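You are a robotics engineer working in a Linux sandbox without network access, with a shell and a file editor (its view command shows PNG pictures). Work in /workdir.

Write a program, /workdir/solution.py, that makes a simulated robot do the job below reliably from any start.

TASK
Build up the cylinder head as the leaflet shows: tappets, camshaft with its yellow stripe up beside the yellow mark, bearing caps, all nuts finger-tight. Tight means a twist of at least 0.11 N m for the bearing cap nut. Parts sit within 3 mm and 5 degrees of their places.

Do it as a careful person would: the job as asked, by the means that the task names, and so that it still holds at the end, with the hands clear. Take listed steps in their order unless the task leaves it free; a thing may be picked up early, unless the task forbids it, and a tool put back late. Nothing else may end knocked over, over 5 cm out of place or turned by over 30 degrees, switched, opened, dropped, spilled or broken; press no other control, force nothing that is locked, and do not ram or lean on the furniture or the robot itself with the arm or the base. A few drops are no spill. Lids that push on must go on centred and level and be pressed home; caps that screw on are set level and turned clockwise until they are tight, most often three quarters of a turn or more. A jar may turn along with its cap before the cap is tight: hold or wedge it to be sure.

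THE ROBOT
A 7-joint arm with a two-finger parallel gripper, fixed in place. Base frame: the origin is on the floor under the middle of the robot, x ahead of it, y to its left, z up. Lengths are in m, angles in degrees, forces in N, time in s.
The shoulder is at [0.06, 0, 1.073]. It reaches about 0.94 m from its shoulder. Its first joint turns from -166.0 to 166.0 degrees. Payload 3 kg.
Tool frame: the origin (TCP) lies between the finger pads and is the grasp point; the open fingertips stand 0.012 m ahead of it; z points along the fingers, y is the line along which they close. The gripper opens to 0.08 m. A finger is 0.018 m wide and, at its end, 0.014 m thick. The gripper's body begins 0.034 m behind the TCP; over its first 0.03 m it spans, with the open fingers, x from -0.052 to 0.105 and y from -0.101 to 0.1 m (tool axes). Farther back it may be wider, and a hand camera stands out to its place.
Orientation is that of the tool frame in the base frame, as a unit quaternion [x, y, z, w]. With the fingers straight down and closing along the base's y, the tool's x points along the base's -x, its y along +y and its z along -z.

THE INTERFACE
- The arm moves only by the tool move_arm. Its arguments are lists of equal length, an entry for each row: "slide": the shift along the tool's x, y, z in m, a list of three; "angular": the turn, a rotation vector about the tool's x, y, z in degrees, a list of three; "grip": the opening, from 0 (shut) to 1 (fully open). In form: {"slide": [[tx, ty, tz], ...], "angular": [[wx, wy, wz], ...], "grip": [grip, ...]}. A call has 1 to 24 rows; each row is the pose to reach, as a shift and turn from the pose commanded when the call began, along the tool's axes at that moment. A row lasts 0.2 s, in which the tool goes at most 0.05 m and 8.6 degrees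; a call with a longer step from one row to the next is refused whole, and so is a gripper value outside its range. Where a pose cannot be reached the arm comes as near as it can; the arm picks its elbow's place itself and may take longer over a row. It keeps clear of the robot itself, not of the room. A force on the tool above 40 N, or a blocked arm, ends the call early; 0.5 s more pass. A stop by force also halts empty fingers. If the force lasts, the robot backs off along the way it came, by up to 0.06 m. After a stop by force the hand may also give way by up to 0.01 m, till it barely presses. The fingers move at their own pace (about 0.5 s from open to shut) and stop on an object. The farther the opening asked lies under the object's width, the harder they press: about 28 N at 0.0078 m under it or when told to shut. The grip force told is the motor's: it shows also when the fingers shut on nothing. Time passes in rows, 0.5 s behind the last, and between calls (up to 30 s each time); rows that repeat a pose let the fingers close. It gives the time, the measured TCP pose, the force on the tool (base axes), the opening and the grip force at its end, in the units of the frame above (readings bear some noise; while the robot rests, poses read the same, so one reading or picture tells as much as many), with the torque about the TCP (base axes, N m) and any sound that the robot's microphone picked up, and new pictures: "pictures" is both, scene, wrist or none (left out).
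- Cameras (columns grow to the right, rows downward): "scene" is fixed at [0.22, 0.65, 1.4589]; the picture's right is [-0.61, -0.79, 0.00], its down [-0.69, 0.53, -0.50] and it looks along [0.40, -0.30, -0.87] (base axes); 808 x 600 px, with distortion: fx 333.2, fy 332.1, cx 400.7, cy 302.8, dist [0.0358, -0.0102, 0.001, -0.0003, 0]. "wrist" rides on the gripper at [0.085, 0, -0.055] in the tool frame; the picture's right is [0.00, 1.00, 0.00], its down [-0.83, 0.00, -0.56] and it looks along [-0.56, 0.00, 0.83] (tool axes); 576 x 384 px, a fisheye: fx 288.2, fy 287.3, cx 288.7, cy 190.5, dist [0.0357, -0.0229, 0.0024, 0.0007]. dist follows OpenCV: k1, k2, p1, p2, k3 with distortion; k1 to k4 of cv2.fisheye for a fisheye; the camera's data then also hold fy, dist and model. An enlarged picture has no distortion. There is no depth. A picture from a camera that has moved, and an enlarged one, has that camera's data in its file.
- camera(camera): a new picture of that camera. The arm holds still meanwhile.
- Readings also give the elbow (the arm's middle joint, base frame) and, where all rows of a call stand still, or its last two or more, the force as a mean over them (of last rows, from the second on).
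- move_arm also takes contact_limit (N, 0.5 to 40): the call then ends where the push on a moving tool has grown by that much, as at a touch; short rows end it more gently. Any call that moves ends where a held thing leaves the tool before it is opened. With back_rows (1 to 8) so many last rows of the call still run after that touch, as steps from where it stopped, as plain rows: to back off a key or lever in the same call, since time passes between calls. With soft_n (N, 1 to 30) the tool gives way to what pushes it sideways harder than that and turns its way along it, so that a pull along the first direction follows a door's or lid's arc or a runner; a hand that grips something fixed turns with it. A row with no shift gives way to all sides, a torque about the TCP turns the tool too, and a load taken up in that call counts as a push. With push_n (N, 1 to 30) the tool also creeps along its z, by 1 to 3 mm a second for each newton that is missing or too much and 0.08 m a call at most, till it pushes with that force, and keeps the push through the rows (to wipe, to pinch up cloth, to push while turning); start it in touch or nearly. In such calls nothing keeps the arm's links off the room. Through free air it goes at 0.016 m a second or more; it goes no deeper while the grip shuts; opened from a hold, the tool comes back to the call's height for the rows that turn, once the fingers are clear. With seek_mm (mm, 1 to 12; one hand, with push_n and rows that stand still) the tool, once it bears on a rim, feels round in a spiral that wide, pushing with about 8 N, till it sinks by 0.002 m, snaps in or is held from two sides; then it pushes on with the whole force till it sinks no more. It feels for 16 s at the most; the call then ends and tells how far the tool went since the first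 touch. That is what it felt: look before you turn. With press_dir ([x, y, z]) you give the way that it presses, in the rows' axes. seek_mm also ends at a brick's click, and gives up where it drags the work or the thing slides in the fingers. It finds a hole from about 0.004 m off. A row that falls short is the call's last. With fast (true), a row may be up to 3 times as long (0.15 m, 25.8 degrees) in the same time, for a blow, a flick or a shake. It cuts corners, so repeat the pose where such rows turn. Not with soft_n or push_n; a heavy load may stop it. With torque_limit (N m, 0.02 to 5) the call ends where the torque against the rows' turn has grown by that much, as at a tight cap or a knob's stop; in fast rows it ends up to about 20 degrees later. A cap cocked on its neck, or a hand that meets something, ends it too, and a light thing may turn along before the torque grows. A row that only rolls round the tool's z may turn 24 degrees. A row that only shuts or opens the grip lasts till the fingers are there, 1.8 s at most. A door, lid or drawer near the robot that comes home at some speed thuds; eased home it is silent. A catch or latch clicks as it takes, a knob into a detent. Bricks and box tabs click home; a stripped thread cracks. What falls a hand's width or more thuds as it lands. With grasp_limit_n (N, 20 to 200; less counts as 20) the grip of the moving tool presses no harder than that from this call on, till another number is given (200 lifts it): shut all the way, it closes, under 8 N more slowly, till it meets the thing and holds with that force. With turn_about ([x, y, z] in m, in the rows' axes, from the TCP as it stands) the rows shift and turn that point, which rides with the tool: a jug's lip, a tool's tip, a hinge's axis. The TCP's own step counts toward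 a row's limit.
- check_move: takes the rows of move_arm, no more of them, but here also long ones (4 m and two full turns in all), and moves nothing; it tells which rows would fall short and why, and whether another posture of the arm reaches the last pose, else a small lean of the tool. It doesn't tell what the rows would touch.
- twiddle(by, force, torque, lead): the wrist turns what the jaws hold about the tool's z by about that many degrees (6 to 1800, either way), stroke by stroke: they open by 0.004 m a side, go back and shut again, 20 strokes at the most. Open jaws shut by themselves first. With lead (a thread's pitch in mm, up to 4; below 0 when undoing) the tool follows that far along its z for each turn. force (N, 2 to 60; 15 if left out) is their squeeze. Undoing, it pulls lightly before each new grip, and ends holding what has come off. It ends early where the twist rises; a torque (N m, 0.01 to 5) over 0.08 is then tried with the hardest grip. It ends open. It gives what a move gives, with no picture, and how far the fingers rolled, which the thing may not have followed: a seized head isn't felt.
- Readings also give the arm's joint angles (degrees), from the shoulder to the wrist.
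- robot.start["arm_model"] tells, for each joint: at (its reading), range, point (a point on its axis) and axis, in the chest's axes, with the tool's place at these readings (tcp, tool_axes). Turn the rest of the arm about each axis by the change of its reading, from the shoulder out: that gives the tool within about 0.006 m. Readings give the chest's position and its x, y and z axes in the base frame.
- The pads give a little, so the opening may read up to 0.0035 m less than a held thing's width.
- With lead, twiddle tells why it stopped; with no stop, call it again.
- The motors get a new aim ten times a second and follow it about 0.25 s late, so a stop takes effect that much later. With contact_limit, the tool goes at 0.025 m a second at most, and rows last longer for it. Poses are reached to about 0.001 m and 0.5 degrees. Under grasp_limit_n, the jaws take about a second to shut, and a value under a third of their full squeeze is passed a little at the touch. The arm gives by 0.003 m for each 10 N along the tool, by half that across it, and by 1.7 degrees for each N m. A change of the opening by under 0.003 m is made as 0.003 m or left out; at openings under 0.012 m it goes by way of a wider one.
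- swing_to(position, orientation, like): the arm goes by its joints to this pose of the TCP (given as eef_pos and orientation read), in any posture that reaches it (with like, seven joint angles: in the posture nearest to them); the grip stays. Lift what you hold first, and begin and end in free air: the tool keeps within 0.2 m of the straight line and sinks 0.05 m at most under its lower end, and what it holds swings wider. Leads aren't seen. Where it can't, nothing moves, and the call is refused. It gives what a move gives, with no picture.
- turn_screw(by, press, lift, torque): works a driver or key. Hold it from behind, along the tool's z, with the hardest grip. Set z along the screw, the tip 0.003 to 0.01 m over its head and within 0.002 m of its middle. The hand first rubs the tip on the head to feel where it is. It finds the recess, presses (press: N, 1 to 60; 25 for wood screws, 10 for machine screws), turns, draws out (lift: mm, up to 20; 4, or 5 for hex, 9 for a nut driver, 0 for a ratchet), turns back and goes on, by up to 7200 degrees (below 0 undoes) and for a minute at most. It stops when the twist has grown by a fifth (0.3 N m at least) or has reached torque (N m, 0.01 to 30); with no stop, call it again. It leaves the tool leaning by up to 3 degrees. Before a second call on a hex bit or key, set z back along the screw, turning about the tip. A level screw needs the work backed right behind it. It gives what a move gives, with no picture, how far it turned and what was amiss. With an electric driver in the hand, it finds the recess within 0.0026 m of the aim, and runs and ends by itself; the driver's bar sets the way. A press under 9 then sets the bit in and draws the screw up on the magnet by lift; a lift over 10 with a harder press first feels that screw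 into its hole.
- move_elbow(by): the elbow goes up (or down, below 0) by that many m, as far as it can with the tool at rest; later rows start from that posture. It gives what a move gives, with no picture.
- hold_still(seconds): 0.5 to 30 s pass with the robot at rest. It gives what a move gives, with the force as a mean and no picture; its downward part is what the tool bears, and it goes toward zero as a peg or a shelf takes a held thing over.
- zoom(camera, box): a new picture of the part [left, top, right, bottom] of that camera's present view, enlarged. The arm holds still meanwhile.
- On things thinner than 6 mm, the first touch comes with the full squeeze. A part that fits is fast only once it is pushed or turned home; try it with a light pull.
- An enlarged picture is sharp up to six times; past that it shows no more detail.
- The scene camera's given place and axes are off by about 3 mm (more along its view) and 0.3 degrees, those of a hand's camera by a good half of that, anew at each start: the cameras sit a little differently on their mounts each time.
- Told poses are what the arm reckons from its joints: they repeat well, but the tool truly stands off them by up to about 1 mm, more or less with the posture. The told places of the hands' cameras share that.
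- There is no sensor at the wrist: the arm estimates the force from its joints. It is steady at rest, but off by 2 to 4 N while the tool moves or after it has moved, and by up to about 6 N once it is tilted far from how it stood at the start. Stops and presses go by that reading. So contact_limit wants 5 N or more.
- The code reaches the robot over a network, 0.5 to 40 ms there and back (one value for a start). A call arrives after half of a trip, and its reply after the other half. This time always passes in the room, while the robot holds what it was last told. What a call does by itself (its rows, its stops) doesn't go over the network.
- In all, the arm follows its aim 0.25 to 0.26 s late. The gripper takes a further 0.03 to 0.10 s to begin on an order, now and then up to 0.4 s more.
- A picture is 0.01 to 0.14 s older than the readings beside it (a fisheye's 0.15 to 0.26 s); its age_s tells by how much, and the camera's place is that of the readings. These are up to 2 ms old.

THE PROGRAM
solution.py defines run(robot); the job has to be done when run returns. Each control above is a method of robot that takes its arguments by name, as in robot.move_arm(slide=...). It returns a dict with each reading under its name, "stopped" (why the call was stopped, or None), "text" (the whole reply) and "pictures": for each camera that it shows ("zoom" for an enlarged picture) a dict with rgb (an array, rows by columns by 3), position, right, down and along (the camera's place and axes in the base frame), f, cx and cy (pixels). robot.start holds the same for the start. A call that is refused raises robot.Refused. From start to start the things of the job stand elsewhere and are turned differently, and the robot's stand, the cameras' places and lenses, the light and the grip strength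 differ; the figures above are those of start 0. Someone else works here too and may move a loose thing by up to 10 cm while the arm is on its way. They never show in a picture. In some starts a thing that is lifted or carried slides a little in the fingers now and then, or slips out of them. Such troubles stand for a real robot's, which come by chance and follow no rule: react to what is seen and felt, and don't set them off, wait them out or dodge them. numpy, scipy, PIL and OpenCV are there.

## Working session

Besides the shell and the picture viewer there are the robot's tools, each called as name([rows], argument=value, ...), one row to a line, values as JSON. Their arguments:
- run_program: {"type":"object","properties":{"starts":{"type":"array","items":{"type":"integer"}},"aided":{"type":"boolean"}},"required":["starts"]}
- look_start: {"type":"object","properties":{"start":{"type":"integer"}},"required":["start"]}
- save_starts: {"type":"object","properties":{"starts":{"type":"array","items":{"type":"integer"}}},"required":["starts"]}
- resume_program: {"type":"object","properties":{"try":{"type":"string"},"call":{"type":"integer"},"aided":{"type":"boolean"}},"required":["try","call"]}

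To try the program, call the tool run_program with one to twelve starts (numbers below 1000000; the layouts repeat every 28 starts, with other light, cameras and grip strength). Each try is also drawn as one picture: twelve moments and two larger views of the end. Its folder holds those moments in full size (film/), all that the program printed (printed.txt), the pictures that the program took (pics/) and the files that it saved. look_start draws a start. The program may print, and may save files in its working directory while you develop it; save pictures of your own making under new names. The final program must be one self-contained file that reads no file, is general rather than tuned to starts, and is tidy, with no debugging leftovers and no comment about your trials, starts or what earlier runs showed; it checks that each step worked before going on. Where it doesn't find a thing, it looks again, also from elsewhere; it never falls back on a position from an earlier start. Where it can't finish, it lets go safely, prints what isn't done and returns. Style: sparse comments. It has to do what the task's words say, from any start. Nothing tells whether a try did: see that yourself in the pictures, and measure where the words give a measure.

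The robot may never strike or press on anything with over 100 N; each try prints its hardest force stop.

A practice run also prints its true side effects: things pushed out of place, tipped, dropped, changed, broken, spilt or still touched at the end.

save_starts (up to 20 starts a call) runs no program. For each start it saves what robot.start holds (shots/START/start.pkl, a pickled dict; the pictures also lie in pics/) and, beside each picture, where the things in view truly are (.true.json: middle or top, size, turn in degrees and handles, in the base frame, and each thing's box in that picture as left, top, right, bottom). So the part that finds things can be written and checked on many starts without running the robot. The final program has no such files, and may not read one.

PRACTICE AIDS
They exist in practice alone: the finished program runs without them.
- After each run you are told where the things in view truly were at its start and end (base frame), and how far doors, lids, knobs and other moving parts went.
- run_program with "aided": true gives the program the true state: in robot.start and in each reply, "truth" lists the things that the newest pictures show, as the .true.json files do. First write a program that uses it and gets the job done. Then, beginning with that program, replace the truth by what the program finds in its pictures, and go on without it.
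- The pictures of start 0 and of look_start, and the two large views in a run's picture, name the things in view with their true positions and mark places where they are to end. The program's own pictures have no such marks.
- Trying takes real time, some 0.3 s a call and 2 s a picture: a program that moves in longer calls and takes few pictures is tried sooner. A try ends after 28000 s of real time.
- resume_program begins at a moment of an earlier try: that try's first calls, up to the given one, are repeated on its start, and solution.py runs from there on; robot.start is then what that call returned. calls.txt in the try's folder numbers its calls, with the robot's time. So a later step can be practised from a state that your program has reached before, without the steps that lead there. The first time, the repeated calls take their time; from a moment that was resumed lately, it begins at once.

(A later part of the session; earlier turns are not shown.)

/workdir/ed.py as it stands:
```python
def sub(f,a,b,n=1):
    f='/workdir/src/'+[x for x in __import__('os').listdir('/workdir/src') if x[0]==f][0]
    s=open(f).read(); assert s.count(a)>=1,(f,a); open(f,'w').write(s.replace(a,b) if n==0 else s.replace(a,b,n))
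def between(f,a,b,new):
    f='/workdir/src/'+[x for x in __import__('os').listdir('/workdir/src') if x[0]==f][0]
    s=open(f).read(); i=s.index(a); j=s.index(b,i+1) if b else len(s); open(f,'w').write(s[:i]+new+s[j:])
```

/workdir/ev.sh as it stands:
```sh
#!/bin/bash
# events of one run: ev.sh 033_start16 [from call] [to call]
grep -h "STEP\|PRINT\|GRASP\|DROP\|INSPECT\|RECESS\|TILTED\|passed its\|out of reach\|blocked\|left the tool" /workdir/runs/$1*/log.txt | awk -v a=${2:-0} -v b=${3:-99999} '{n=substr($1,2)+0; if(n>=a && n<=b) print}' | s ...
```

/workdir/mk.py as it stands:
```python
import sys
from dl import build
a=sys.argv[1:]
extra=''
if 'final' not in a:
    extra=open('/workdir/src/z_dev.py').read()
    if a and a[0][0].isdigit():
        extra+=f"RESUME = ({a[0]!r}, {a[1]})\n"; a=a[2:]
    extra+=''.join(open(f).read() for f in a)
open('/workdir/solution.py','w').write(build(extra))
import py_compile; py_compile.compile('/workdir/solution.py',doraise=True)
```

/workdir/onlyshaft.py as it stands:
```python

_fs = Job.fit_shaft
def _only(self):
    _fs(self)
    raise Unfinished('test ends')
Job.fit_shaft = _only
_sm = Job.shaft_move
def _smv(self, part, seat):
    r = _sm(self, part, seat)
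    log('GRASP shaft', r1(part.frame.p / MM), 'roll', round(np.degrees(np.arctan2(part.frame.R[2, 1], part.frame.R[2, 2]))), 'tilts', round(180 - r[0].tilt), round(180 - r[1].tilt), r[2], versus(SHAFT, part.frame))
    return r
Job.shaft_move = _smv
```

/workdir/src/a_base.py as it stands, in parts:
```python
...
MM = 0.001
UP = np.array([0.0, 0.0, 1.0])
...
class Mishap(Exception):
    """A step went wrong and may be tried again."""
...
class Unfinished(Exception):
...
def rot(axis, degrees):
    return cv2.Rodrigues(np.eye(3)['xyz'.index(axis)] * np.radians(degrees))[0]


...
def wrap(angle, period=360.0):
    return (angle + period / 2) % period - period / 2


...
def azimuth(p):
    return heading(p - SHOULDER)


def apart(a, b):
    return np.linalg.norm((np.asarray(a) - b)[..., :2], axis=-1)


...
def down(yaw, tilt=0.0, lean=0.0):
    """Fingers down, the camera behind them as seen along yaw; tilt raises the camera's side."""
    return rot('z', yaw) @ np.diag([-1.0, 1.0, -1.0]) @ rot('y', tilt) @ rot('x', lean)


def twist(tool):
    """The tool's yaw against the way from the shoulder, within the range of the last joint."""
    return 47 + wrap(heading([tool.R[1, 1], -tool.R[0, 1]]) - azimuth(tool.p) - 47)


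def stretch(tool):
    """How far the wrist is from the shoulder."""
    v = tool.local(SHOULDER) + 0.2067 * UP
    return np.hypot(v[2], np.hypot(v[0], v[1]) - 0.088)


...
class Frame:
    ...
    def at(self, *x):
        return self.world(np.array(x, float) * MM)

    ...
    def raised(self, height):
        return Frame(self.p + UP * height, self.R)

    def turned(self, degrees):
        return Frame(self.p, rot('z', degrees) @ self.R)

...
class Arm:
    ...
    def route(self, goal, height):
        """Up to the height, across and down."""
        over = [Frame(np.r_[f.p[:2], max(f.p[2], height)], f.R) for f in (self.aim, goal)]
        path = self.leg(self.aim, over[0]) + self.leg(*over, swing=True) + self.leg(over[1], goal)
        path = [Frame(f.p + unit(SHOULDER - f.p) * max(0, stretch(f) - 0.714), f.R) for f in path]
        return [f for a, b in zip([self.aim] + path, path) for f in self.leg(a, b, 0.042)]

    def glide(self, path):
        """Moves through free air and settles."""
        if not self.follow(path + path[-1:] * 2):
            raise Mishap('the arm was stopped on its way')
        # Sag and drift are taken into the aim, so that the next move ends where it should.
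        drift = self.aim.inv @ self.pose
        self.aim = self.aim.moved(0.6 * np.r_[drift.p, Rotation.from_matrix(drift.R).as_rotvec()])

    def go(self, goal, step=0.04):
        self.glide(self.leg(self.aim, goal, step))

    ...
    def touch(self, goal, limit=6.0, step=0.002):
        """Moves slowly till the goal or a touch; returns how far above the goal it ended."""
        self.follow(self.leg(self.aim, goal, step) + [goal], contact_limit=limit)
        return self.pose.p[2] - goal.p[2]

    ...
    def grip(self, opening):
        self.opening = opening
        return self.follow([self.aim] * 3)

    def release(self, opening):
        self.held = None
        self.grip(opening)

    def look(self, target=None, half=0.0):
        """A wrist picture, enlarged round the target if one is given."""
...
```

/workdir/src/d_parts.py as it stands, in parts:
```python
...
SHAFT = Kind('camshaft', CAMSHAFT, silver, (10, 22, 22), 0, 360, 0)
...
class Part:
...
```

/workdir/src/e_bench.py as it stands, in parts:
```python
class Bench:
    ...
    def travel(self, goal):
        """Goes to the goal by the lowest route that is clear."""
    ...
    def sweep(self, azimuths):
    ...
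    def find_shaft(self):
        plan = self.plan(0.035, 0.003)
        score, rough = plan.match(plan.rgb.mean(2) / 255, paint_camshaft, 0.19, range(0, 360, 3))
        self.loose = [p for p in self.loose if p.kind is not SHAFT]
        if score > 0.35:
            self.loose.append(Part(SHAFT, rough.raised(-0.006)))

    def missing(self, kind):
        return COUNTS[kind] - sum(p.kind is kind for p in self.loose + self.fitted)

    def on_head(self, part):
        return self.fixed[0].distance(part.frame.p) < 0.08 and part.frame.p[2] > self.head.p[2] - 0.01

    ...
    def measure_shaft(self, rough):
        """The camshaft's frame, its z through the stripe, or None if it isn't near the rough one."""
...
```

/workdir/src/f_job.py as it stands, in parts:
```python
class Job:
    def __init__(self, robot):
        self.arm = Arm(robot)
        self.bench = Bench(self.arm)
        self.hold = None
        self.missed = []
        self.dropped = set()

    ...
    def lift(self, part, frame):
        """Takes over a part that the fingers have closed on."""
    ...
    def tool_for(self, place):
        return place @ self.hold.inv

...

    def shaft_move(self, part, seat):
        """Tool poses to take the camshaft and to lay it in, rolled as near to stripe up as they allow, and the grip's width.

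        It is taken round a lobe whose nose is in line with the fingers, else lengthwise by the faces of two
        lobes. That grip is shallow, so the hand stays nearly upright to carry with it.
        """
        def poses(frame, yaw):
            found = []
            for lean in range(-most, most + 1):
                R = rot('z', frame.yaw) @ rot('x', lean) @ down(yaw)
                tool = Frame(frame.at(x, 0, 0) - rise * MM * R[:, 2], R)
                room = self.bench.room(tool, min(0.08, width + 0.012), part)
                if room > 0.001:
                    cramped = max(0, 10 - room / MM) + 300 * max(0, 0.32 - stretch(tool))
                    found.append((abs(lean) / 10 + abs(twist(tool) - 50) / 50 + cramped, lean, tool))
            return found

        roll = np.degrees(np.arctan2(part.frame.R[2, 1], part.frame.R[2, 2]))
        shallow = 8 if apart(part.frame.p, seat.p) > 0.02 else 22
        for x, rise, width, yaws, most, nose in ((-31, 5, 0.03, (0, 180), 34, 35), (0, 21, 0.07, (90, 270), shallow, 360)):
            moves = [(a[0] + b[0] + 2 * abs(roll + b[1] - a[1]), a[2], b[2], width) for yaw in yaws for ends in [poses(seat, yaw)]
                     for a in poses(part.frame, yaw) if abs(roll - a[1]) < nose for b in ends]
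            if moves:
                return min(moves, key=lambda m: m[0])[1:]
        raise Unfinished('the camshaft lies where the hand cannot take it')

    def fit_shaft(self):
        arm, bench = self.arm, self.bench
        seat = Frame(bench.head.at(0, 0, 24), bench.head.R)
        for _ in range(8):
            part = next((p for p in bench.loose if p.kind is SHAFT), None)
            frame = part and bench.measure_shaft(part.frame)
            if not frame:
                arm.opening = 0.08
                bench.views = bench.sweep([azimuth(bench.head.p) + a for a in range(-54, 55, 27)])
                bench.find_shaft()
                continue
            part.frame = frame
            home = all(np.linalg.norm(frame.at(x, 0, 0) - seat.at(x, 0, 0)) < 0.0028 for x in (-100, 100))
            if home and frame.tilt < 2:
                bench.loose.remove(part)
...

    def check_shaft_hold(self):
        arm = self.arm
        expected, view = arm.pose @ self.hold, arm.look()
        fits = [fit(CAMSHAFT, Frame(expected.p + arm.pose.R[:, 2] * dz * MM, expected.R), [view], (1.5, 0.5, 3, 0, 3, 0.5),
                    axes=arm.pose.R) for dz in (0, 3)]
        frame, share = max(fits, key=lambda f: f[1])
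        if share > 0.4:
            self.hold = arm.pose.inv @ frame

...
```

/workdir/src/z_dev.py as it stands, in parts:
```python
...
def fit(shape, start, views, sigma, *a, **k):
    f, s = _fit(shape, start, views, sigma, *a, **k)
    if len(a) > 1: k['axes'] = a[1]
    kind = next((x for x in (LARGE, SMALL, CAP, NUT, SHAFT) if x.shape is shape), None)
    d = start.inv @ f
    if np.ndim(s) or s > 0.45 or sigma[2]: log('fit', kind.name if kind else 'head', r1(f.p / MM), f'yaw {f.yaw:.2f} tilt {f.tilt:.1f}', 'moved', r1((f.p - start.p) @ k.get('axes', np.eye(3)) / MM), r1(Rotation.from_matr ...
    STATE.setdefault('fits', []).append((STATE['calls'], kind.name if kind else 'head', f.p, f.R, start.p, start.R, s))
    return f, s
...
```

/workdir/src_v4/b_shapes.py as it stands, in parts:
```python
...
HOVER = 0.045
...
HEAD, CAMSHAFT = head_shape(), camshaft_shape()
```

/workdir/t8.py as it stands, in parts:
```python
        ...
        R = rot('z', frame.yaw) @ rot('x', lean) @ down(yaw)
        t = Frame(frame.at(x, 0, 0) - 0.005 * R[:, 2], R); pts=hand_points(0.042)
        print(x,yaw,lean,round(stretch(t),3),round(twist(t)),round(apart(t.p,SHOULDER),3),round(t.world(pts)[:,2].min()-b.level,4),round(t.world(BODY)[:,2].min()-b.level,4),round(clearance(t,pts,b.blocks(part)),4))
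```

resume_program(try="041_start82", call=234, aided=true)

```text
start 82: the program ran to its end; ended at 1545 s after 576 calls; force stops 0; side effects: ch cam rest on the floor; ch cam on the floor; picture: runs/044_start82/film.png
truly, at the start (base frame, m): large silver tappet middle [0.603, 0.51, 0.757], turned -105.0 degrees; small black tappet middle [0.585, 0.44, 0.757], turned -105.0 degrees; large silver tappet middle [0.651, 0.423, 0.757], turned -105.0 degrees; small black tappet middle [0.669, 0.493, 0.757], turned -105.0 degrees; large silver tappet middle [0.735, 0.476, 0.757], turned -105.0 degrees; small black tappet middle [0.717, 0.406, 0.757], turned -105.0 degrees; camshaft middle [0.546, 0.138, 0.769], turned -78.0 degrees; bearing cap middle [0.849, -0.213, 0.754], turned -94.0 degrees; bearing cap middle [0.843, -0.266, 0.754], turned -99.0 degrees; bearing cap middle [0.838, -0.32, 0.754], turned -95.0 degrees; bearing cap nut middle [0.769, -0.205, 0.749], turned -96.0 degrees; bearing cap nut middle [0.72, -0.2, 0.749], turned -87.0 degrees; bearing cap nut middle [0.764, -0.258, 0.749], turned -79.0 degrees; bearing cap nut middle [0.714, -0.253, 0.749], turned -70.0 degrees; bearing cap nut middle [0.758, -0.312, 0.749], turned -62.0 degrees; bearing cap nut middle [0.709, -0.307, 0.749], turned -53.0 degrees
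truly, at the end (base frame, m): large silver tappet middle [0.732, 0.229, 0.82], turned -145.0 degrees; small black tappet middle [0.732, 0.171, 0.82], turned -146.0 degrees; large silver tappet middle [0.732, 0.129, 0.82], turned -131.0 degrees; camshaft middle [0.179, 0.362, 0.018], turned 128.0 degrees; tappet tray middle [0.66, 0.458, 0.746], turned -105.0 degrees
camshaft: a camshaft slipped out of the fingers
camshaft: the camshaft does not lie home with its stripe up
camshaft: the camshaft does not lie home with its stripe up
camshaft: the camshaft does not lie home with its stripe up
camshaft: the camshaft does not lie home with its stripe up
camshaft: the camshaft does not lie home with its stripe up
Stopped: camshaft failed repeatedly. Not done: camshaft, bearing cap 1, bearing cap 2, bearing cap 3, nut 1, nut 2, nut 3, nut 4, nut 5, nut 6, going round the nuts.
real 689 cpu 108 loose 10 fitted 6
```

```bash
cd /workdir && ./ev.sh 044_start82 0 999 170; grep -v "fit camshaft\|zoom" runs/044_start82/log.txt | tail -78 | grep "contact_limit\|w 0.0[2367].* [1-4][0-9]\.[0-9] j" | cut -c1-130
```

```text
[235] TILTED camshaft [0.482, 0.091, 0.756] -64.0 119
[235] STEP 6 camshaft () call 235
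[253] GRASP shaft [488.9, 77.0, 757.0] roll 179 tilts 8 8 0.07 err [-0.1, 0.4, -0.0] yaw -0.1 tt 119
[260]   mv 13  [0.4857, 0.0756, 0.9109] F [-0.8, 1.3, -0.8] Mz -0.17 w 0.0 15.0 j [-18, -6, 29, 155, 12, 23, -26] elb 1.4 STOP stopped in row 3: the held thing left the t
[260] PRINT camshaft: a camshaft slipped out of the fingers
[263] TILTED camshaft [0.179, 0.362, 0.018] 128.0 136
[263] INSPECT [0.486, 0.076] [] missing [0, 0, 0, 0]
[362] PRINT camshaft: the camshaft does not lie home with its stripe up
[365] INSPECT [0.356, 0.521] [] missing [0, 0, 0, 0]
[480] PRINT camshaft: the camshaft does not lie home with its stripe up
[483] INSPECT [0.356, 0.522] [] missing [0, 0, 0, 0]
[588] PRINT camshaft: the camshaft does not lie home with its stripe up
[593] INSPECT [0.355, 0.52] [] missing [0, 0, 0, 0]
[699] PRINT camshaft: the camshaft does not lie home with its stripe up
[702] INSPECT [0.355, 0.52] [] missing [0, 0, 0, 0]
[805] PRINT camshaft: the camshaft does not lie home with its stripe up
[808] INSPECT [0.356, 0.521] [] missing [0, 0, 0, 0]
[808] PRINT Stopped: camshaft failed repeatedly. Not done: camshaft, cap 1, cap 2, cap 3, nut 1, nut 2, nut 3, nut 4, nut 5, nut 6, going round the nuts.
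```

```bash
cd /workdir && python3 - <<'E'
from ed import *
between('f',"    def shaft_move(self, part, seat):","    def check_shaft_hold(self):",'''    def shaft_move(self, part, seat):
        """The pose to take the camshaft round a lobe, and its place in the seat, as near to stripe up as the hand allows."""
        roll = np.degrees(np.arctan2(part.frame.R[2, 1], part.frame.R[2, 2]))
        # On the bare bench the lobe's nose may point aslant downward, and the fingers have to reach past it.
        rise = 0.0 if abs(roll) > 80 and not self.bench.on_head(part) else 0.005

        def poses(frame, yaw):
            found = []
            for lean in range(-34, 35):
                R = rot('z', frame.yaw) @ rot('x', lean) @ down(yaw)
                tool = Frame(frame.at(-31, 0, 0) - rise * R[:, 2], R)
                room = self.bench.room(tool, 0.042, part)
                if room > 0.001:
                    cramped = max(0, 10 - room / MM) + 300 * max(0, 0.32 - stretch(tool))
                    found.append((abs(lean) / 10 + abs(twist(tool) - 50) / 50 + cramped, lean, tool))
            return found

        moves = [(a[0] + b[0] + 2 * abs(roll + b[1] - a[1]), a[2], roll + b[1] - a[1])
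                 for yaw in (0, 180) for ends in [poses(seat, yaw)] for a in poses(part.frame, yaw) for b in ends]
        if moves:
            _, start, left = min(moves, key=lambda m: m[0])
            return start, 0.03, Frame(seat.p, seat.R @ rot('x', left))

    def shaft_rescue(self, part, rest):
        """The same for a camshaft fallen close beside the head: pinched lengthwise over two lobes, it goes back on its rest."""
        frame = part.frame
        start = max((Frame(frame.p + UP * 0.021, down(frame.yaw + a)) for a in (90, 270)), key=lambda f: self.bench.room(f, 0.08, part))
        if self.bench.room(start, 0.08, part) < 0 or apart(frame.p, rest.p) > 0.15 or abs(wrap(rest.yaw - frame.yaw)) > 45:
            raise Unfinished('the camshaft lies where the hand cannot take it')
        return start, 0.07, Frame(rest.p, frame.turned(rest.yaw - frame.yaw).R)

    def fit_shaft(self):
        arm, bench = self.arm, self.bench
        seat = Frame(bench.head.at(0, 0, 24), bench.head.R)
        for _ in range(8):
            part = next((p for p in bench.loose if p.kind is SHAFT), None)
            frame = part and bench.measure_shaft(part.frame)
            if not frame:
                arm.opening = 0.08
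                bench.views = bench.sweep([azimuth(bench.head.p) + a for a in range(-54, 55, 27)])
                bench.find_shaft()
                continue
            part.frame, self.rest = frame, self.rest or frame
            home = all(np.linalg.norm(frame.at(x, 0, 0) - seat.at(x, 0, 0)) < 0.0028 for x in (-100, 100))
            if home and frame.tilt < 2:
                bench.loose.remove(part)
                bench.fitted.append(part)
                return
            start, width, place = self.shaft_move(part, seat) or self.shaft_rescue(part, self.rest)
            opening = arm.opening = min(0.08, width + 0.012)
            bench.travel(start.raised(HOVER))
            view = arm.look(frame.at(-31, 0, 0), 0.07)
            seen, share = fit(CAMSHAFT, frame, [view], (2, 2, 0.5, 0, 0, 1), axes=rot('z', frame.yaw), screens=[(HEAD, bench.head)])
            if share < 0.45:
                continue
            start = seen @ frame.inv @ start
            arm.go(start.raised(0.025))
            if arm.touch(start, step=0.004) > 0.004:
                raise Mishap('the fingers met something above the camshaft')
            arm.grip(0)
            if not -0.003 < arm.width - width < 0.009:
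                arm.grip(opening)
                raise Mishap('the fingers missed the camshaft')
            self.lift(part, seen)
            self.lay_shaft(place)
        raise Mishap('the camshaft does not lie home with its stripe up')

    def lay_shaft(self, place):
        arm, part = self.arm, self.arm.held
        over = self.tool_for(place).raised(HOVER)
        if arm.width > 0.06:
            arm.glide(arm.route(over, over.p[2]))
        elif apart(place.p, (arm.pose @ self.hold).p) > 0.004:
            self.bench.travel(over)
        self.check_shaft_hold()
        arm.go(self.tool_for(place).raised(0.018))
        arm.go(self.tool_for(place).raised(0.016))
        arm.touch(self.tool_for(place).raised(-0.004), 8)
        arm.release(min(0.08, arm.width + 0.012))
        part.frame = place
        self.bench.loose.append(part)
        arm.go(arm.aim.raised(HOVER), 0.02)

''')
sub('f',"        self.hold = None\n","        self.hold = self.rest = None\n")
s=open('onlyshaft.py').read()
s=s.replace("'tilts', round(180 - r[0].tilt), round(180 - r[1].tilt), r[2],","r and ('tilt', round(180 - r[0].tilt), 'left', round(r[2].tilt)),")
s+='''
_restore = restore
def restore(j, d):
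    _restore(j, d)
    f = next(p.frame for p in j.bench.loose if p.kind is SHAFT)
    j.rest = Frame(np.r_[f.p[:2], j.bench.level + 0.029], f.R)
'''
open('onlyshaft.py','w').write(s)
E
python3 mk.py 041_start82 234 onlyshaft.py
```

```text
(no output)
```

resume_program(try="041_start82", call=234, aided=true)

```text
start 82: the program ran to its end; ended at 569 s after 100 calls; force stops 0; side effects: ch cam rest on the floor; picture: runs/045_start82/film.png
truly, at the start (base frame, m): large silver tappet middle [0.603, 0.51, 0.757], turned -105.0 degrees; small black tappet middle [0.585, 0.44, 0.757], turned -105.0 degrees; large silver tappet middle [0.651, 0.423, 0.757], turned -105.0 degrees; small black tappet middle [0.669, 0.493, 0.757], turned -105.0 degrees; large silver tappet middle [0.735, 0.476, 0.757], turned -105.0 degrees; small black tappet middle [0.717, 0.406, 0.757], turned -105.0 degrees; camshaft middle [0.546, 0.138, 0.769], turned -78.0 degrees; bearing cap middle [0.849, -0.213, 0.754], turned -94.0 degrees; bearing cap middle [0.843, -0.266, 0.754], turned -99.0 degrees; bearing cap middle [0.838, -0.32, 0.754], turned -95.0 degrees; bearing cap nut middle [0.769, -0.205, 0.749], turned -96.0 degrees; bearing cap nut middle [0.72, -0.2, 0.749], turned -87.0 degrees; bearing cap nut middle [0.764, -0.258, 0.749], turned -79.0 degrees; bearing cap nut middle [0.714, -0.253, 0.749], turned -70.0 degrees; bearing cap nut middle [0.758, -0.312, 0.749], turned -62.0 degrees; bearing cap nut middle [0.709, -0.307, 0.749], turned -53.0 degrees
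truly, at the end (base frame, m): large silver tappet middle [0.732, 0.229, 0.82], turned -145.0 degrees; small black tappet middle [0.732, 0.171, 0.82], turned -146.0 degrees; large silver tappet middle [0.732, 0.029, 0.82], turned -118.0 degrees; small black tappet middle [0.732, -0.029, 0.82], turned -144.0 degrees; large silver tappet middle [0.732, 0.129, 0.82], turned -131.0 degrees; small black tappet middle [0.732, 0.071, 0.82], turned -134.0 degrees; camshaft middle [0.732, 0.115, 0.85], turned -90.0 degrees; bearing cap middle [0.849, -0.213, 0.754], turned -94.0 degrees; bearing cap middle [0.843, -0.266, 0.754], turned -99.0 degrees; bearing cap middle [0.838, -0.32, 0.754], turned -95.0 degrees; bearing cap nut middle [0.769, -0.205, 0.749], turned -96.0 degrees; bearing cap nut middle [0.72, -0.2, 0.749], turned -87.0 degrees; bearing cap nut middle [0.764, -0.258, 0.749], turned -79.0 degrees; bearing cap nut middle [0.714, -0.253, 0.749], turned -70.0 degrees; bearing cap nut middle [0.758, -0.312, 0.749], turned -62.0 degrees; bearing cap nut middle [0.709, -0.307, 0.749], turned -53.0 degrees
camshaft: the fingers met something above the camshaft
camshaft: the fingers met something above the camshaft
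camshaft: the fingers met something above the camshaft
camshaft: the fingers met something above the camshaft
camshaft: the fingers met something above the camshaft
camshaft: the fingers met something above the camshaft
Stopped: camshaft failed repeatedly. Not done: camshaft, bearing cap 1, bearing cap 2, bearing cap 3, nut 1, nut 2, nut 3, nut 4, nut 5, nut 6, going round the nuts.
real 104 cpu 10 loose 10 fitted 6
```

```bash
cd /workdir && ./ev.sh 045_start82 0 999 170; grep -v "fit camshaft\|zoom" runs/045_start82/log.txt | tail -78 | grep "contact_limit\|w 0.0[2367].* [1-4][0-9]\.[0-9] j" | cut -c1-130 | head -40; python3 mk.py 041_start91 163 onlyshaft.py
```

```text
[235] TILTED camshaft [0.482, 0.091, 0.756] -64.0 119
[235] STEP 6 camshaft () call 235
[253] GRASP shaft [488.9, 77.4, 758.2] roll 179 ('tilt', 3, 'left', 163) err [-0.1, 0.7, 1.3] yaw -0.1 tt 119
[261] TILTED camshaft [0.73, 0.116, 0.887] -90.0 130
[268] TILTED camshaft [0.732, 0.115, 0.85] -90.0 126
[270] GRASP shaft [733.3, 99.2, 849.9] roll 179 ('tilt', 27, 'left', 126) err [1.3, 0.2, -0.3] yaw 0.3 tt 126
[274] PRINT camshaft: the fingers met something above the camshaft
[277] INSPECT [0.729, 0.131] [] missing [0, 0, 0, 0]
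[281] GRASP shaft [733.1, 99.4, 849.9] roll 179 ('tilt', 27, 'left', 126) err [1.0, 0.4, -0.4] yaw 0.2 tt 126
[285] PRINT camshaft: the fingers met something above the camshaft
[288] INSPECT [0.729, 0.131] [] missing [0, 0, 0, 0]
[292] GRASP shaft [733.1, 99.6, 850.4] roll 179 ('tilt', 28, 'left', 125) err [1.1, 0.6, 0.2] yaw 0.1 tt 126
[296] PRINT camshaft: the fingers met something above the camshaft
[299] INSPECT [0.729, 0.132] [] missing [0, 0, 0, 0]
[303] GRASP shaft [733.3, 99.3, 849.9] roll 179 ('tilt', 27, 'left', 126) err [1.2, 0.3, -0.3] yaw 0.2 tt 126
[307] PRINT camshaft: the fingers met something above the camshaft
[310] INSPECT [0.73, 0.131] [] missing [0, 0, 0, 0]
[314] GRASP shaft [733.2, 99.3, 850.1] roll 179 ('tilt', 27, 'left', 126) err [1.2, 0.3, -0.1] yaw 0.2 tt 126
[318] PRINT camshaft: the fingers met something above the camshaft
[321] INSPECT [0.728, 0.132] [] missing [0, 0, 0, 0]
[325] GRASP shaft [733.3, 99.2, 849.7] roll 179 ('tilt', 27, 'left', 126) err [1.3, 0.2, -0.6] yaw 0.3 tt 126
[329] PRINT camshaft: the fingers met something above the camshaft
[332] INSPECT [0.729, 0.132] [] missing [0, 0, 0, 0]
[332] PRINT Stopped: camshaft failed repeatedly. Not done: camshaft, cap 1, cap 2, cap 3, nut 1, nut 2, nut 3, nut 4, nut 5, nut 6, going round the nuts.
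[257 458s]   mv 8 {'contact_limit': 6.0} [0.4753, 0.1049, 0.7554] F [-1.6, -0.5, 0.5] Mz 0.0 w 0.042 0.1 j [4, 24, 6, 149, -21, 4,
[258 460s]   mv 3  [0.4752, 0.105, 0.7552] F [-1.4, -1.3, -0.2] Mz 0.09 w 0.0344 23.5 j [4, 24, 6, 149, -21, 5, -86] elb 1.33  
[259 461s]   mv 5  [0.4752, 0.1051, 0.7854] F [-2.5, -0.2, -8.1] Mz -0.13 w 0.0296 23.0 j [-1, 18, 11, 151, -18, 9, -88] elb 1.35 
[260 464s]   mv 14  [0.7321, 0.1315, 0.8938] F [0.6, 1.3, -7.6] Mz 0.07 w 0.0296 23.3 j [-5, 44, 20, 80, -9, 70, -74] elb 1.25  
[262 466s]   mv 3  [0.7323, 0.1297, 0.8702] F [-0.3, 1.0, -10.3] Mz 0.14 w 0.0296 23.2 j [-2, 46, 18, 79, -12, 70, -73] elb 1.24  
[263 467s]   mv 3  [0.7323, 0.1303, 0.8679] F [0.4, 3.0, -5.6] Mz 0.09 w 0.0296 22.6 j [-2, 46, 18, 79, -12, 69, -73] elb 1.23  
[264 469s]   mv 12 {'contact_limit': 8} [0.7334, 0.1308, 0.8571] F [-2.3, 1.2, -7.0] Mz 0.14 w 0.0296 23.1 j [-2, 48, 18, 78, -12,
[274 485s]   mv 8 {'contact_limit': 6.0} [0.7288, 0.1313, 0.8656] F [-4.0, 2.1, -0.7] Mz -0.2 w 0.0424 1.4 j [3, 33, 5, 113, -38, 
[285 501s]   mv 8 {'contact_limit': 6.0} [0.7286, 0.1308, 0.8641] F [-6.5, 2.7, 0.8] Mz -0.27 w 0.0424 0.9 j [4, 33, 4, 113, -36, 
[296 517s]   mv 8 {'contact_limit': 6.0} [0.7293, 0.1316, 0.8686] F [-5.1, 0.6, 0.9] Mz -0.22 w 0.0424 0.8 j [7, 32, 2, 114, -37, 
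[307 532s]   mv 8 {'contact_limit': 6.0} [0.7297, 0.1306, 0.8685] F [-4.2, 1.6, 0.7] Mz -0.23 w 0.0424 1.2 j [6, 32, 2, 114, -33, 
[318 548s]   mv 8 {'contact_limit': 6.0} [0.7285, 0.1321, 0.8635] F [-8.5, 1.4, 0.8] Mz -0.25 w 0.0424 1.7 j [7, 33, 2, 114, -32, 
[329 563s]   mv 8 {'contact_limit': 6.0} [0.7286, 0.132, 0.8648] F [-6.0, -0.2, 1.1] Mz -0.09 w 0.0424 1.2 j [7, 33, 1, 114, -32, 
```

resume_program(try="041_start91", call=163, aided=true)

```text
start 91: the program ran to its end; ended at 329 s after 19 calls; force stops 0; side effects: none; picture: runs/046_start91/film.png
truly, at the start (base frame, m): large silver tappet middle [0.214, 0.724, 0.757], turned -73.0 degrees; small black tappet middle [0.235, 0.656, 0.757], turned -73.0 degrees; large silver tappet middle [0.3, 0.675, 0.757], turned -73.0 degrees; small black tappet middle [0.279, 0.744, 0.757], turned -73.0 degrees; large silver tappet middle [0.345, 0.763, 0.757], turned -73.0 degrees; small black tappet middle [0.365, 0.694, 0.757], turned -73.0 degrees; camshaft middle [0.443, 0.385, 0.769], turned -40.0 degrees; bearing cap middle [0.75, 0.29, 0.754], turned -49.0 degrees; bearing cap middle [0.784, 0.248, 0.754], turned -54.0 degrees; bearing cap middle [0.818, 0.206, 0.754], turned -50.0 degrees; bearing cap nut middle [0.688, 0.24, 0.749], turned -51.0 degrees; bearing cap nut middle [0.649, 0.208, 0.749], turned -42.0 degrees; bearing cap nut middle [0.722, 0.198, 0.749], turned -34.0 degrees; bearing cap nut middle [0.683, 0.166, 0.749], turned -25.0 degrees; bearing cap nut middle [0.756, 0.156, 0.749], turned -17.0 degrees; bearing cap nut middle [0.717, 0.124, 0.749], turned -8.0 degrees
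truly, at the end (base frame, m): large silver tappet middle [0.568, 0.538, 0.82], turned -107.0 degrees; small black tappet middle [0.538, 0.568, 0.82], turned -97.0 degrees; large silver tappet middle [0.497, 0.609, 0.82], turned -99.0 degrees; small black tappet middle [0.609, 0.497, 0.82], turned -95.0 degrees; large silver tappet middle [0.639, 0.467, 0.82], turned -100.0 degrees; small black tappet middle [0.68, 0.426, 0.82], turned -108.0 degrees; camshaft middle [0.491, 0.439, 0.758], turned -44.0 degrees; bearing cap middle [0.75, 0.29, 0.754], turned -49.0 degrees; bearing cap middle [0.784, 0.248, 0.754], turned -54.0 degrees; bearing cap middle [0.818, 0.206, 0.754], turned -50.0 degrees; bearing cap nut middle [0.688, 0.24, 0.749], turned -51.0 degrees; bearing cap nut middle [0.649, 0.208, 0.749], turned -42.0 degrees; bearing cap nut middle [0.722, 0.198, 0.749], turned -34.0 degrees; bearing cap nut middle [0.683, 0.166, 0.749], turned -25.0 degrees; bearing cap nut middle [0.756, 0.156, 0.749], turned -17.0 degrees; bearing cap nut middle [0.717, 0.124, 0.749], turned -8.0 degrees
Stopped: the camshaft lies where the hand cannot take it. Not done: camshaft, bearing cap 1, bearing cap 2, bearing cap 3, nut 1, nut 2, nut 3, nut 4, nut 5, nut 6, going round the nuts.
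real 23 cpu 4 loose 10 fitted 6
```

```bash
cd /workdir && python3 - <<'E'
from ed import *
between('f',"    def shaft_move(self, part, seat):","    def fit_shaft(self):",'''    def shaft_move(self, part, seat):
        """The pose and opening to take the camshaft round a lobe, and its place in the seat, as near to stripe up as may be."""
        roll = np.degrees(np.arctan2(part.frame.R[2, 1], part.frame.R[2, 2]))
        # Rolled far, the lobe's nose may point aside or aslant downward, and the fingers have to reach past it.
        rise = 0.0 if abs(roll) > 80 and not self.bench.on_head(part) else 0.005
        opening = 0.05 if abs(roll) > 50 else 0.042

        def poses(frame, yaw):
            found = []
            for lean in range(-34, 35):
                R = rot('z', frame.yaw) @ rot('x', lean) @ down(yaw)
                tool = Frame(frame.at(-31, 0, 0) - rise * R[:, 2], R)
                room = self.bench.room(tool, opening, part)
                if room > 0.001:
                    cramped = max(0, 10 - room / MM) + 300 * max(0, 0.32 - stretch(tool))
                    found.append((abs(lean) / 10 + abs(twist(tool) - 50) / 50 + cramped, lean, tool))
            return found

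        moves = [(a[0] + b[0] + 2 * abs(roll + b[1] - a[1]), a[2], roll + b[1] - a[1])
                 for yaw in (0, 180) for ends in [poses(seat, yaw)] for a in poses(part.frame, yaw) for b in ends]
        if moves:
            _, start, left = min(moves, key=lambda m: m[0])
            return start, opening, Frame(seat.p, seat.R @ rot('x', left))

    def shaft_rescue(self, part, rest):
        """The same for a camshaft fallen close beside the head: pinched lengthwise over two lobes, it goes back on its rest."""
        frame, turn = part.frame, wrap(rest.yaw - part.frame.yaw)
        for R in (down(frame.yaw + yaw, tilt) for tilt in range(0, -21, -4) for yaw in (90, 270)):
            start = Frame(frame.p - 0.021 * R[:, 2], R)
            if self.bench.room(start, 0.08, part) > 0.001 and apart(frame.p, rest.p) < 0.15 and abs(turn) < 45:
                return start, 0.08, Frame(rest.p, frame.turned(turn).R)
        raise Unfinished('the camshaft lies where the hand cannot take it')

''')
sub('f',"""            start, width, place = self.shaft_move(part, seat) or self.shaft_rescue(part, self.rest)
            opening = arm.opening = min(0.08, width + 0.012)
""","""            start, opening, place = self.shaft_move(part, seat) or self.shaft_rescue(part, self.rest)
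            arm.opening = opening
""")
sub('f',"if not -0.003 < arm.width - width < 0.009:","if not 0.003 < opening - arm.width < 0.023:")
E
sed -i 's/if not 0.003 < opening - arm.width < 0.023:/if not (0.027 < arm.width < 0.039 or 0.067 < arm.width < 0.073):/' src/f_job.py
python3 mk.py 041_start91 163 onlyshaft.py
```

```text
(no output)
```

resume_program(try="041_start91", call=163, aided=true)

```text
start 91: the program ran to its end; ended at 395 s after 60 calls; force stops 0; side effects: none; picture: runs/047_start91/film.png
truly, at the start (base frame, m): large silver tappet middle [0.214, 0.724, 0.757], turned -73.0 degrees; small black tappet middle [0.235, 0.656, 0.757], turned -73.0 degrees; large silver tappet middle [0.3, 0.675, 0.757], turned -73.0 degrees; small black tappet middle [0.279, 0.744, 0.757], turned -73.0 degrees; large silver tappet middle [0.345, 0.763, 0.757], turned -73.0 degrees; small black tappet middle [0.365, 0.694, 0.757], turned -73.0 degrees; camshaft middle [0.443, 0.385, 0.769], turned -40.0 degrees; bearing cap middle [0.75, 0.29, 0.754], turned -49.0 degrees; bearing cap middle [0.784, 0.248, 0.754], turned -54.0 degrees; bearing cap middle [0.818, 0.206, 0.754], turned -50.0 degrees; bearing cap nut middle [0.688, 0.24, 0.749], turned -51.0 degrees; bearing cap nut middle [0.649, 0.208, 0.749], turned -42.0 degrees; bearing cap nut middle [0.722, 0.198, 0.749], turned -34.0 degrees; bearing cap nut middle [0.683, 0.166, 0.749], turned -25.0 degrees; bearing cap nut middle [0.756, 0.156, 0.749], turned -17.0 degrees; bearing cap nut middle [0.717, 0.124, 0.749], turned -8.0 degrees
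truly, at the end (base frame, m): large silver tappet middle [0.568, 0.538, 0.82], turned -107.0 degrees; small black tappet middle [0.538, 0.568, 0.82], turned -97.0 degrees; large silver tappet middle [0.497, 0.609, 0.82], turned -99.0 degrees; large silver tappet middle [0.639, 0.467, 0.82], turned -100.0 degrees; camshaft middle [0.578, 0.528, 0.848], turned -45.0 degrees; bearing cap middle [0.75, 0.29, 0.754], turned -49.0 degrees; bearing cap middle [0.784, 0.248, 0.754], turned -54.0 degrees; bearing cap middle [0.818, 0.206, 0.754], turned -50.0 degrees; bearing cap nut middle [0.688, 0.24, 0.749], turned -51.0 degrees; bearing cap nut middle [0.649, 0.208, 0.749], turned -42.0 degrees; bearing cap nut middle [0.722, 0.198, 0.749], turned -34.0 degrees; bearing cap nut middle [0.683, 0.166, 0.749], turned -25.0 degrees; bearing cap nut middle [0.756, 0.156, 0.749], turned -17.0 degrees; bearing cap nut middle [0.717, 0.124, 0.749], turned -8.0 degrees; tappet tray middle [0.29, 0.709, 0.746], turned -73.0 degrees; camshaft rest middle [0.456, 0.369, 0.754], turned -36.0 degrees
camshaft: a camshaft slipped out of the fingers
Stopped: test ends. Not done: camshaft, bearing cap 1, bearing cap 2, bearing cap 3, nut 1, nut 2, nut 3, nut 4, nut 5, nut 6, going round the nuts.
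real 70 cpu 6 loose 9 fitted 7
```

```bash
cd /workdir && ./ev.sh 047_start91 0 999 170; grep -v "fit camshaft\|zoom" runs/047_start91/log.txt | tail -78 | grep "contact_limit\|w 0.0[2367].* [1-4][0-9]\.[0-9] j" | cut -c1-130 | head -20; python3 mk.py 041_start82 234 onlyshaft.py
```

```text
[164] TILTED camshaft [0.491, 0.439, 0.758] -44.0 12
[164] STEP 6 camshaft () call 164
[180] GRASP shaft [503.9, 428.7, 760.2] roll -12 None err [1.3, 0.8, 2.4] yaw 0.2 tt 12
[187]   mv 6  [0.4554, 0.3727, 0.8361] F [-1.6, 0.1, 1.2] Mz -0.07 w 0.0 19.5 j [35, 21, 8, 131, -5, 24, -5] elb 1.34 STOP stopped in row 4: the held thing left the tool;
[187] PRINT camshaft: a camshaft slipped out of the fingers
[190] INSPECT [0.455, 0.373] [] missing [0, 0, 0, 0]
[204] GRASP shaft [472.1, 362.3, 777.5] roll -1 ('tilt', 1, 'left', 0) err [0.9, 1.4, 3.2] yaw 0.4 tt 1
[221] PRINT Stopped: test ends. Not done: camshaft, cap 1, cap 2, cap 3, nut 1, nut 2, nut 3, nut 4, nut 5, nut 6, going round the nuts.
[184 333s]   mv 8 {'contact_limit': 6.0} [0.5025, 0.4275, 0.7822] F [-2.3, 1.4, 4.5] Mz -0.02 w 0.0797 0.4 j [39, 37, 5, 114, -6, 
[185 334s]   mv 3  [0.5023, 0.4274, 0.7819] F [-0.9, -0.4, 4.6] Mz -0.23 w 0.0698 24.7 j [39, 37, 5, 114, -6, 25, 2] elb 1.28  
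[186 336s]   mv 5  [0.502, 0.427, 0.8105] F [-1.4, 1.0, -6.1] Mz -0.05 w 0.0698 25.4 j [39, 33, 5, 115, -6, 28, 2] elb 1.29  
[208 373s]   mv 8 {'contact_limit': 6.0} [0.447, 0.3807, 0.781] F [-1.2, 0.3, 2.1] Mz 0.06 w 0.0416 0.1 j [27, 31, 16, 126, -19, 2
[209 374s]   mv 3  [0.447, 0.3806, 0.7809] F [-0.7, 1.1, 1.8] Mz 0.08 w 0.0298 25.1 j [27, 31, 16, 126, -19, 26, -88] elb 1.3  
[210 376s]   mv 5  [0.4469, 0.3804, 0.8104] F [-0.5, 2.2, -5.4] Mz -0.11 w 0.0298 24.8 j [25, 27, 18, 127, -17, 29, -89] elb 1.32 
[211 379s]   mv 12  [0.5659, 0.5396, 0.8986] F [-0.7, 0.7, -5.4] Mz -0.05 w 0.0298 24.3 j [34, 46, 18, 77, -14, 59, -82] elb 1.23 
[213 380s]   mv 3  [0.5665, 0.5386, 0.8729] F [-1.8, 0.6, -6.5] Mz 0.13 w 0.0298 25.0 j [35, 48, 17, 77, -15, 56, -81] elb 1.22  
[214 381s]   mv 3  [0.5668, 0.5389, 0.8718] F [-0.8, 0.3, -6.4] Mz 0.06 w 0.0298 25.0 j [34, 48, 17, 77, -15, 56, -81] elb 1.22  
[215 384s]   mv 12 {'contact_limit': 8} [0.567, 0.5391, 0.8558] F [-0.9, 1.0, -2.6] Mz 0.0 w 0.0298 25.1 j [35, 50, 16, 77, -16, 5
```

resume_program(try="041_start82", call=234, aided=true)

```text
start 82: the program ran to its end; ended at 1622 s after 631 calls; force stops 0; side effects: ch cam rest on the floor; picture: runs/048_start82/film.png
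truly, at the start (base frame, m): large silver tappet middle [0.603, 0.51, 0.757], turned -105.0 degrees; small black tappet middle [0.585, 0.44, 0.757], turned -105.0 degrees; large silver tappet middle [0.651, 0.423, 0.757], turned -105.0 degrees; small black tappet middle [0.669, 0.493, 0.757], turned -105.0 degrees; large silver tappet middle [0.735, 0.476, 0.757], turned -105.0 degrees; small black tappet middle [0.717, 0.406, 0.757], turned -105.0 degrees; camshaft middle [0.546, 0.138, 0.769], turned -78.0 degrees; bearing cap middle [0.849, -0.213, 0.754], turned -94.0 degrees; bearing cap middle [0.843, -0.266, 0.754], turned -99.0 degrees; bearing cap middle [0.838, -0.32, 0.754], turned -95.0 degrees; bearing cap nut middle [0.769, -0.205, 0.749], turned -96.0 degrees; bearing cap nut middle [0.72, -0.2, 0.749], turned -87.0 degrees; bearing cap nut middle [0.764, -0.258, 0.749], turned -79.0 degrees; bearing cap nut middle [0.714, -0.253, 0.749], turned -70.0 degrees; bearing cap nut middle [0.758, -0.312, 0.749], turned -62.0 degrees; bearing cap nut middle [0.709, -0.307, 0.749], turned -53.0 degrees
truly, at the end (base frame, m): large silver tappet middle [0.732, 0.229, 0.82], turned -145.0 degrees; small black tappet middle [0.732, 0.171, 0.82], turned -146.0 degrees; large silver tappet middle [0.732, 0.129, 0.82], turned -131.0 degrees; camshaft middle [0.731, 0.116, 0.853], turned -91.0 degrees; tappet tray middle [0.66, 0.458, 0.746], turned -105.0 degrees
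camshaft: a camshaft slipped out of the fingers
camshaft: the camshaft does not lie home with its stripe up
camshaft: the camshaft does not lie home with its stripe up
camshaft: the camshaft does not lie home with its stripe up
camshaft: the camshaft does not lie home with its stripe up
camshaft: the camshaft does not lie home with its stripe up
Stopped: camshaft failed repeatedly. Not done: camshaft, bearing cap 1, bearing cap 2, bearing cap 3, nut 1, nut 2, nut 3, nut 4, nut 5, nut 6, going round the nuts.
real 778 cpu 94 loose 10 fitted 6
```

```bash
cd /workdir && ./ev.sh 048_start82 0 999 170 | head -40
```

```text
[235] TILTED camshaft [0.482, 0.091, 0.756] -64.0 119
[235] STEP 6 camshaft () call 235
[253] GRASP shaft [489.1, 77.0, 757.1] roll 179 ('tilt', 1, 'left', 162) err [0.1, 0.4, 0.1] yaw -0.1 tt 119
[261] TILTED camshaft [0.729, 0.116, 0.888] -90.0 127
[268] TILTED camshaft [0.732, 0.115, 0.85] -90.0 126
[270] GRASP shaft [732.4, 99.2, 850.1] roll 179 ('tilt', 25, 'left', 130) err [0.4, 0.2, -0.1] yaw -0.0 tt 126
[277] TILTED camshaft [0.734, 0.115, 0.882] -90.0 127
[284] TILTED camshaft [0.731, 0.116, 0.853] -91.0 91
[286] GRASP shaft [731.0, 100.5, 854.6] roll 82 ('tilt', 32, 'left', 26) err [0.2, 0.5, 1.0] yaw 0.2 tt 91
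[293] TILTED camshaft [0.735, 0.116, 0.882] -90.0 130
[296]   mv 12 {'contact_limit': 8} [0.7409, 0.1303, 0.8783] F [1.4, 0.4, 10.7] Mz -0.05 w 0.0 18.4 j [-5, 58, 26, 59, -15, 89, -72] elb 1.18 STOP stopped in row 4: the he
[296] PRINT camshaft: a camshaft slipped out of the fingers
[299] INSPECT [0.741, 0.13] [] missing [0, 0, 0, 0]
[400] PRINT camshaft: the camshaft does not lie home with its stripe up
[403] INSPECT [0.356, 0.521] [] missing [0, 0, 0, 0]
[519] PRINT camshaft: the camshaft does not lie home with its stripe up
[524] INSPECT [0.356, 0.521] [] missing [0, 0, 0, 0]
[630] PRINT camshaft: the camshaft does not lie home with its stripe up
[635] INSPECT [0.356, 0.522] [] missing [0, 0, 0, 0]
[745] PRINT camshaft: the camshaft does not lie home with its stripe up
[748] INSPECT [0.356, 0.522] [] missing [0, 0, 0, 0]
[860] PRINT camshaft: the camshaft does not lie home with its stripe up
[863] INSPECT [0.356, 0.522] [] missing [0, 0, 0, 0]
[863] PRINT Stopped: camshaft failed repeatedly. Not done: camshaft, cap 1, cap 2, cap 3, nut 1, nut 2, nut 3, nut 4, nut 5, nut 6, going round the nuts.
```

```bash
cd /workdir && python3 - <<'E'
from ed import *
sub('f','''        """The pose and opening to take the camshaft round a lobe, and its place in the seat, as near to stripe up as may be."""
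        roll = np.degrees(np.arctan2(part.frame.R[2, 1], part.frame.R[2, 2]))
        # Rolled far, the lobe's nose may point aside or aslant downward, and the fingers have to reach past it.
        rise = 0.0 if abs(roll) > 80 and not self.bench.on_head(part) else 0.005
        opening = 0.05 if abs(roll) > 50 else 0.042
''','''        """The pose and opening to take the camshaft, and its place in the seat, as near to stripe up as the hand allows."""
        roll = np.degrees(np.arctan2(part.frame.R[2, 1], part.frame.R[2, 2]))
        # It balances on a lobe; where that lobe's nose would be in the way, the bare shaft beside it is taken.
        x, opening = (-31, 0.042) if abs(roll) < 45 else (-50, 0.033)
''')
sub('f',"frame.at(-31, 0, 0) - rise * R[:, 2]","frame.at(x, 0, 0) - 0.005 * R[:, 2]")
sub('f',"if not (0.027 < arm.width < 0.039 or 0.067 < arm.width < 0.073):","if not 0.005 < opening - arm.width < 0.016:")
sub('f',"""            part = next((p for p in bench.loose if p.kind is SHAFT), None)
            frame = part and bench.measure_shaft(part.frame)
            if not frame:
                arm.opening = 0.08
                bench.views = bench.sweep([azimuth(bench.head.p) + a for a in range(-54, 55, 27)])
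                bench.find_shaft()
                continue
            part.frame, self.rest = frame, self.rest or frame
""","""            part = bench.locate_shaft(seat)
            frame, self.rest = part.frame, self.rest or part.frame
""")
sub('f',"""        over = self.tool_for(place).raised(HOVER)
        if arm.width > 0.06:
            arm.glide(arm.route(over, over.p[2]))
        elif apart(place.p, (arm.pose @ self.hold).p) > 0.004:
            self.bench.travel(over)
""","""        if arm.width > 0.06:
            arm.go(self.tool_for(place).raised(0.025), 0.02)
        elif apart(place.p, (arm.pose @ self.hold).p) > 0.004:
            self.bench.travel(self.tool_for(place).raised(HOVER))
""")
sub('e',"""    def missing(self, kind):
""","""    def locate_shaft(self, seat):
        \"\"\"Measures the camshaft where it was last seen, else where a new sweep shows it, else in its seat.\"\"\"
        for attempt in range(3):
            part = next((p for p in self.loose if p.kind is SHAFT), None)
            frame = part and self.measure_shaft(part.frame)
            if frame:
                part.frame = frame
                return part
            self.loose = [p for p in self.loose if p is not part] + [Part(SHAFT, seat)]
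            if attempt == 0:
                self.arm.opening = 0.08
                self.views = self.sweep([azimuth(self.head.p) + a for a in range(-54, 55, 27)])
                self.find_shaft()
        raise Mishap('the camshaft is not to be seen')

    def missing(self, kind):
""")
E
python3 mk.py 041_start82 234 onlyshaft.py
```

```text
(no output)
```

resume_program(try="041_start82", call=234, aided=true)

```text
start 82: the program ran to its end; ended at 659 s after 138 calls; force stops 1, the hardest at 40 N; side effects: ch cam rest on the floor; ch cam on the floor; picture: runs/049_start82/film.png
truly, at the start (base frame, m): large silver tappet middle [0.603, 0.51, 0.757], turned -105.0 degrees; small black tappet middle [0.585, 0.44, 0.757], turned -105.0 degrees; large silver tappet middle [0.651, 0.423, 0.757], turned -105.0 degrees; small black tappet middle [0.669, 0.493, 0.757], turned -105.0 degrees; large silver tappet middle [0.735, 0.476, 0.757], turned -105.0 degrees; small black tappet middle [0.717, 0.406, 0.757], turned -105.0 degrees; camshaft middle [0.546, 0.138, 0.769], turned -78.0 degrees; bearing cap middle [0.849, -0.213, 0.754], turned -94.0 degrees; bearing cap middle [0.843, -0.266, 0.754], turned -99.0 degrees; bearing cap middle [0.838, -0.32, 0.754], turned -95.0 degrees; bearing cap nut middle [0.769, -0.205, 0.749], turned -96.0 degrees; bearing cap nut middle [0.72, -0.2, 0.749], turned -87.0 degrees; bearing cap nut middle [0.764, -0.258, 0.749], turned -79.0 degrees; bearing cap nut middle [0.714, -0.253, 0.749], turned -70.0 degrees; bearing cap nut middle [0.758, -0.312, 0.749], turned -62.0 degrees; bearing cap nut middle [0.709, -0.307, 0.749], turned -53.0 degrees
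truly, at the end (base frame, m): large silver tappet middle [0.732, 0.229, 0.82], turned -145.0 degrees; small black tappet middle [0.732, 0.171, 0.82], turned -146.0 degrees; large silver tappet middle [0.732, 0.029, 0.82], turned -118.0 degrees; small black tappet middle [0.732, -0.029, 0.82], turned -144.0 degrees; large silver tappet middle [0.732, 0.129, 0.82], turned -131.0 degrees; small black tappet middle [0.732, 0.071, 0.82], turned -134.0 degrees; camshaft middle [0.297, 0.35, 0.018], turned 117.0 degrees; bearing cap middle [0.849, -0.213, 0.754], turned -94.0 degrees; bearing cap middle [0.843, -0.266, 0.754], turned -99.0 degrees; bearing cap middle [0.838, -0.32, 0.754], turned -95.0 degrees; bearing cap nut middle [0.769, -0.205, 0.749], turned -96.0 degrees; bearing cap nut middle [0.72, -0.2, 0.749], turned -87.0 degrees; bearing cap nut middle [0.764, -0.258, 0.749], turned -79.0 degrees; bearing cap nut middle [0.714, -0.253, 0.749], turned -70.0 degrees; bearing cap nut middle [0.758, -0.312, 0.749], turned -62.0 degrees; bearing cap nut middle [0.709, -0.307, 0.749], turned -53.0 degrees
camshaft: the arm was stopped on its way
camshaft: the camshaft is not to be seen
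camshaft: the camshaft is not to be seen
camshaft: the camshaft is not to be seen
camshaft: the camshaft is not to be seen
camshaft: the camshaft is not to be seen
Stopped: camshaft failed repeatedly. Not done: camshaft, bearing cap 1, bearing cap 2, bearing cap 3, nut 1, nut 2, nut 3, nut 4, nut 5, nut 6, going round the nuts.
real 171 cpu 23 loose 10 fitted 6
```

```bash
cd /workdir && ./ev.sh 049_start82 0 999 170 | head -40; grep "^\[.*fit camshaft" runs/049_start82/log.txt | grep -F -f <(grep " camera" runs/049_start82/log.txt | awk '{print $1" "}') | cut -c1-170
```

```text
[235] TILTED camshaft [0.482, 0.091, 0.756] -64.0 119
[235] STEP 6 camshaft () call 235
[253] GRASP shaft [488.9, 77.2, 758.8] roll 179 ('tilt', 12, 'left', 138) err [-0.1, 0.6, 1.9] yaw -0.1 tt 119
[261] TILTED camshaft [0.724, 0.123, 0.891] -105.0 70
[262]   mv 3  [0.7377, 0.1557, 0.8875] F [3.1, 1.1, -4.5] Mz -0.5 w 0.0224 23.2 j [4, 64, 13, 44, -2, 100, -73] elb 1.14 STOP stopped in row 3: the force on the tool pass
[262] PRINT camshaft: the arm was stopped on its way
[265] TILTED camshaft [0.484, 0.09, 0.793] -60.0 94
[272] TILTED camshaft [0.297, 0.35, 0.018] 117.0 19
[288] PRINT camshaft: the camshaft is not to be seen
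[291] INSPECT [0.719, 0.116] [] missing [0, 0, 0, 0]
[310] PRINT camshaft: the camshaft is not to be seen
[313] INSPECT [0.718, 0.117] [] missing [0, 0, 0, 0]
[329] PRINT camshaft: the camshaft is not to be seen
[332] INSPECT [0.719, 0.117] [] missing [0, 0, 0, 0]
[348] PRINT camshaft: the camshaft is not to be seen
[351] INSPECT [0.719, 0.118] [] missing [0, 0, 0, 0]
[367] PRINT camshaft: the camshaft is not to be seen
[370] INSPECT [0.717, 0.117] [] missing [0, 0, 0, 0]
[370] PRINT Stopped: camshaft failed repeatedly. Not done: camshaft, cap 1, cap 2, cap 3, nut 1, nut 2, nut 3, nut 4, nut 5, nut 6, going round the nuts.
[261 465s] fit camshaft [731.5, 106.0, 897.3] yaw -90.95 tilt 138.2 moved [-0.9, -0.2, 0.9] [0.0, -1.5, 0.2] share 0.39 err [7.8, -1.0, 6.7] yaw 14.1 true tilt 70
[261 465s] fit camshaft [730.4, 106.0, 896.1] yaw -90.27 tilt 138.2 moved [-0.9, 0.2, -0.4] [0.0, -0.6, -0.0] share 0.4 err [6.5, -1.0, 5.2] yaw 14.7 true tilt 70
[265 471s] fit camshaft [489.6, 74.8, 796.7] yaw -62.21 tilt 178.8 moved [-1.4, 0.9, 4.3] [-0.0, -4.2, 0.1] share 0.22 err [-1.9, -1.1, 3.9] yaw -2.2 true tilt 94
[265 471s] fit camshaft [489.7, 74.7, 796.5] yaw -62.30 tilt 178.6 moved [-1.2, 0.9, 1.4] [-0.0, -4.4, 0.3] share 0.25 err [-1.7, -1.2, 3.9] yaw -2.3 true tilt 94
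```

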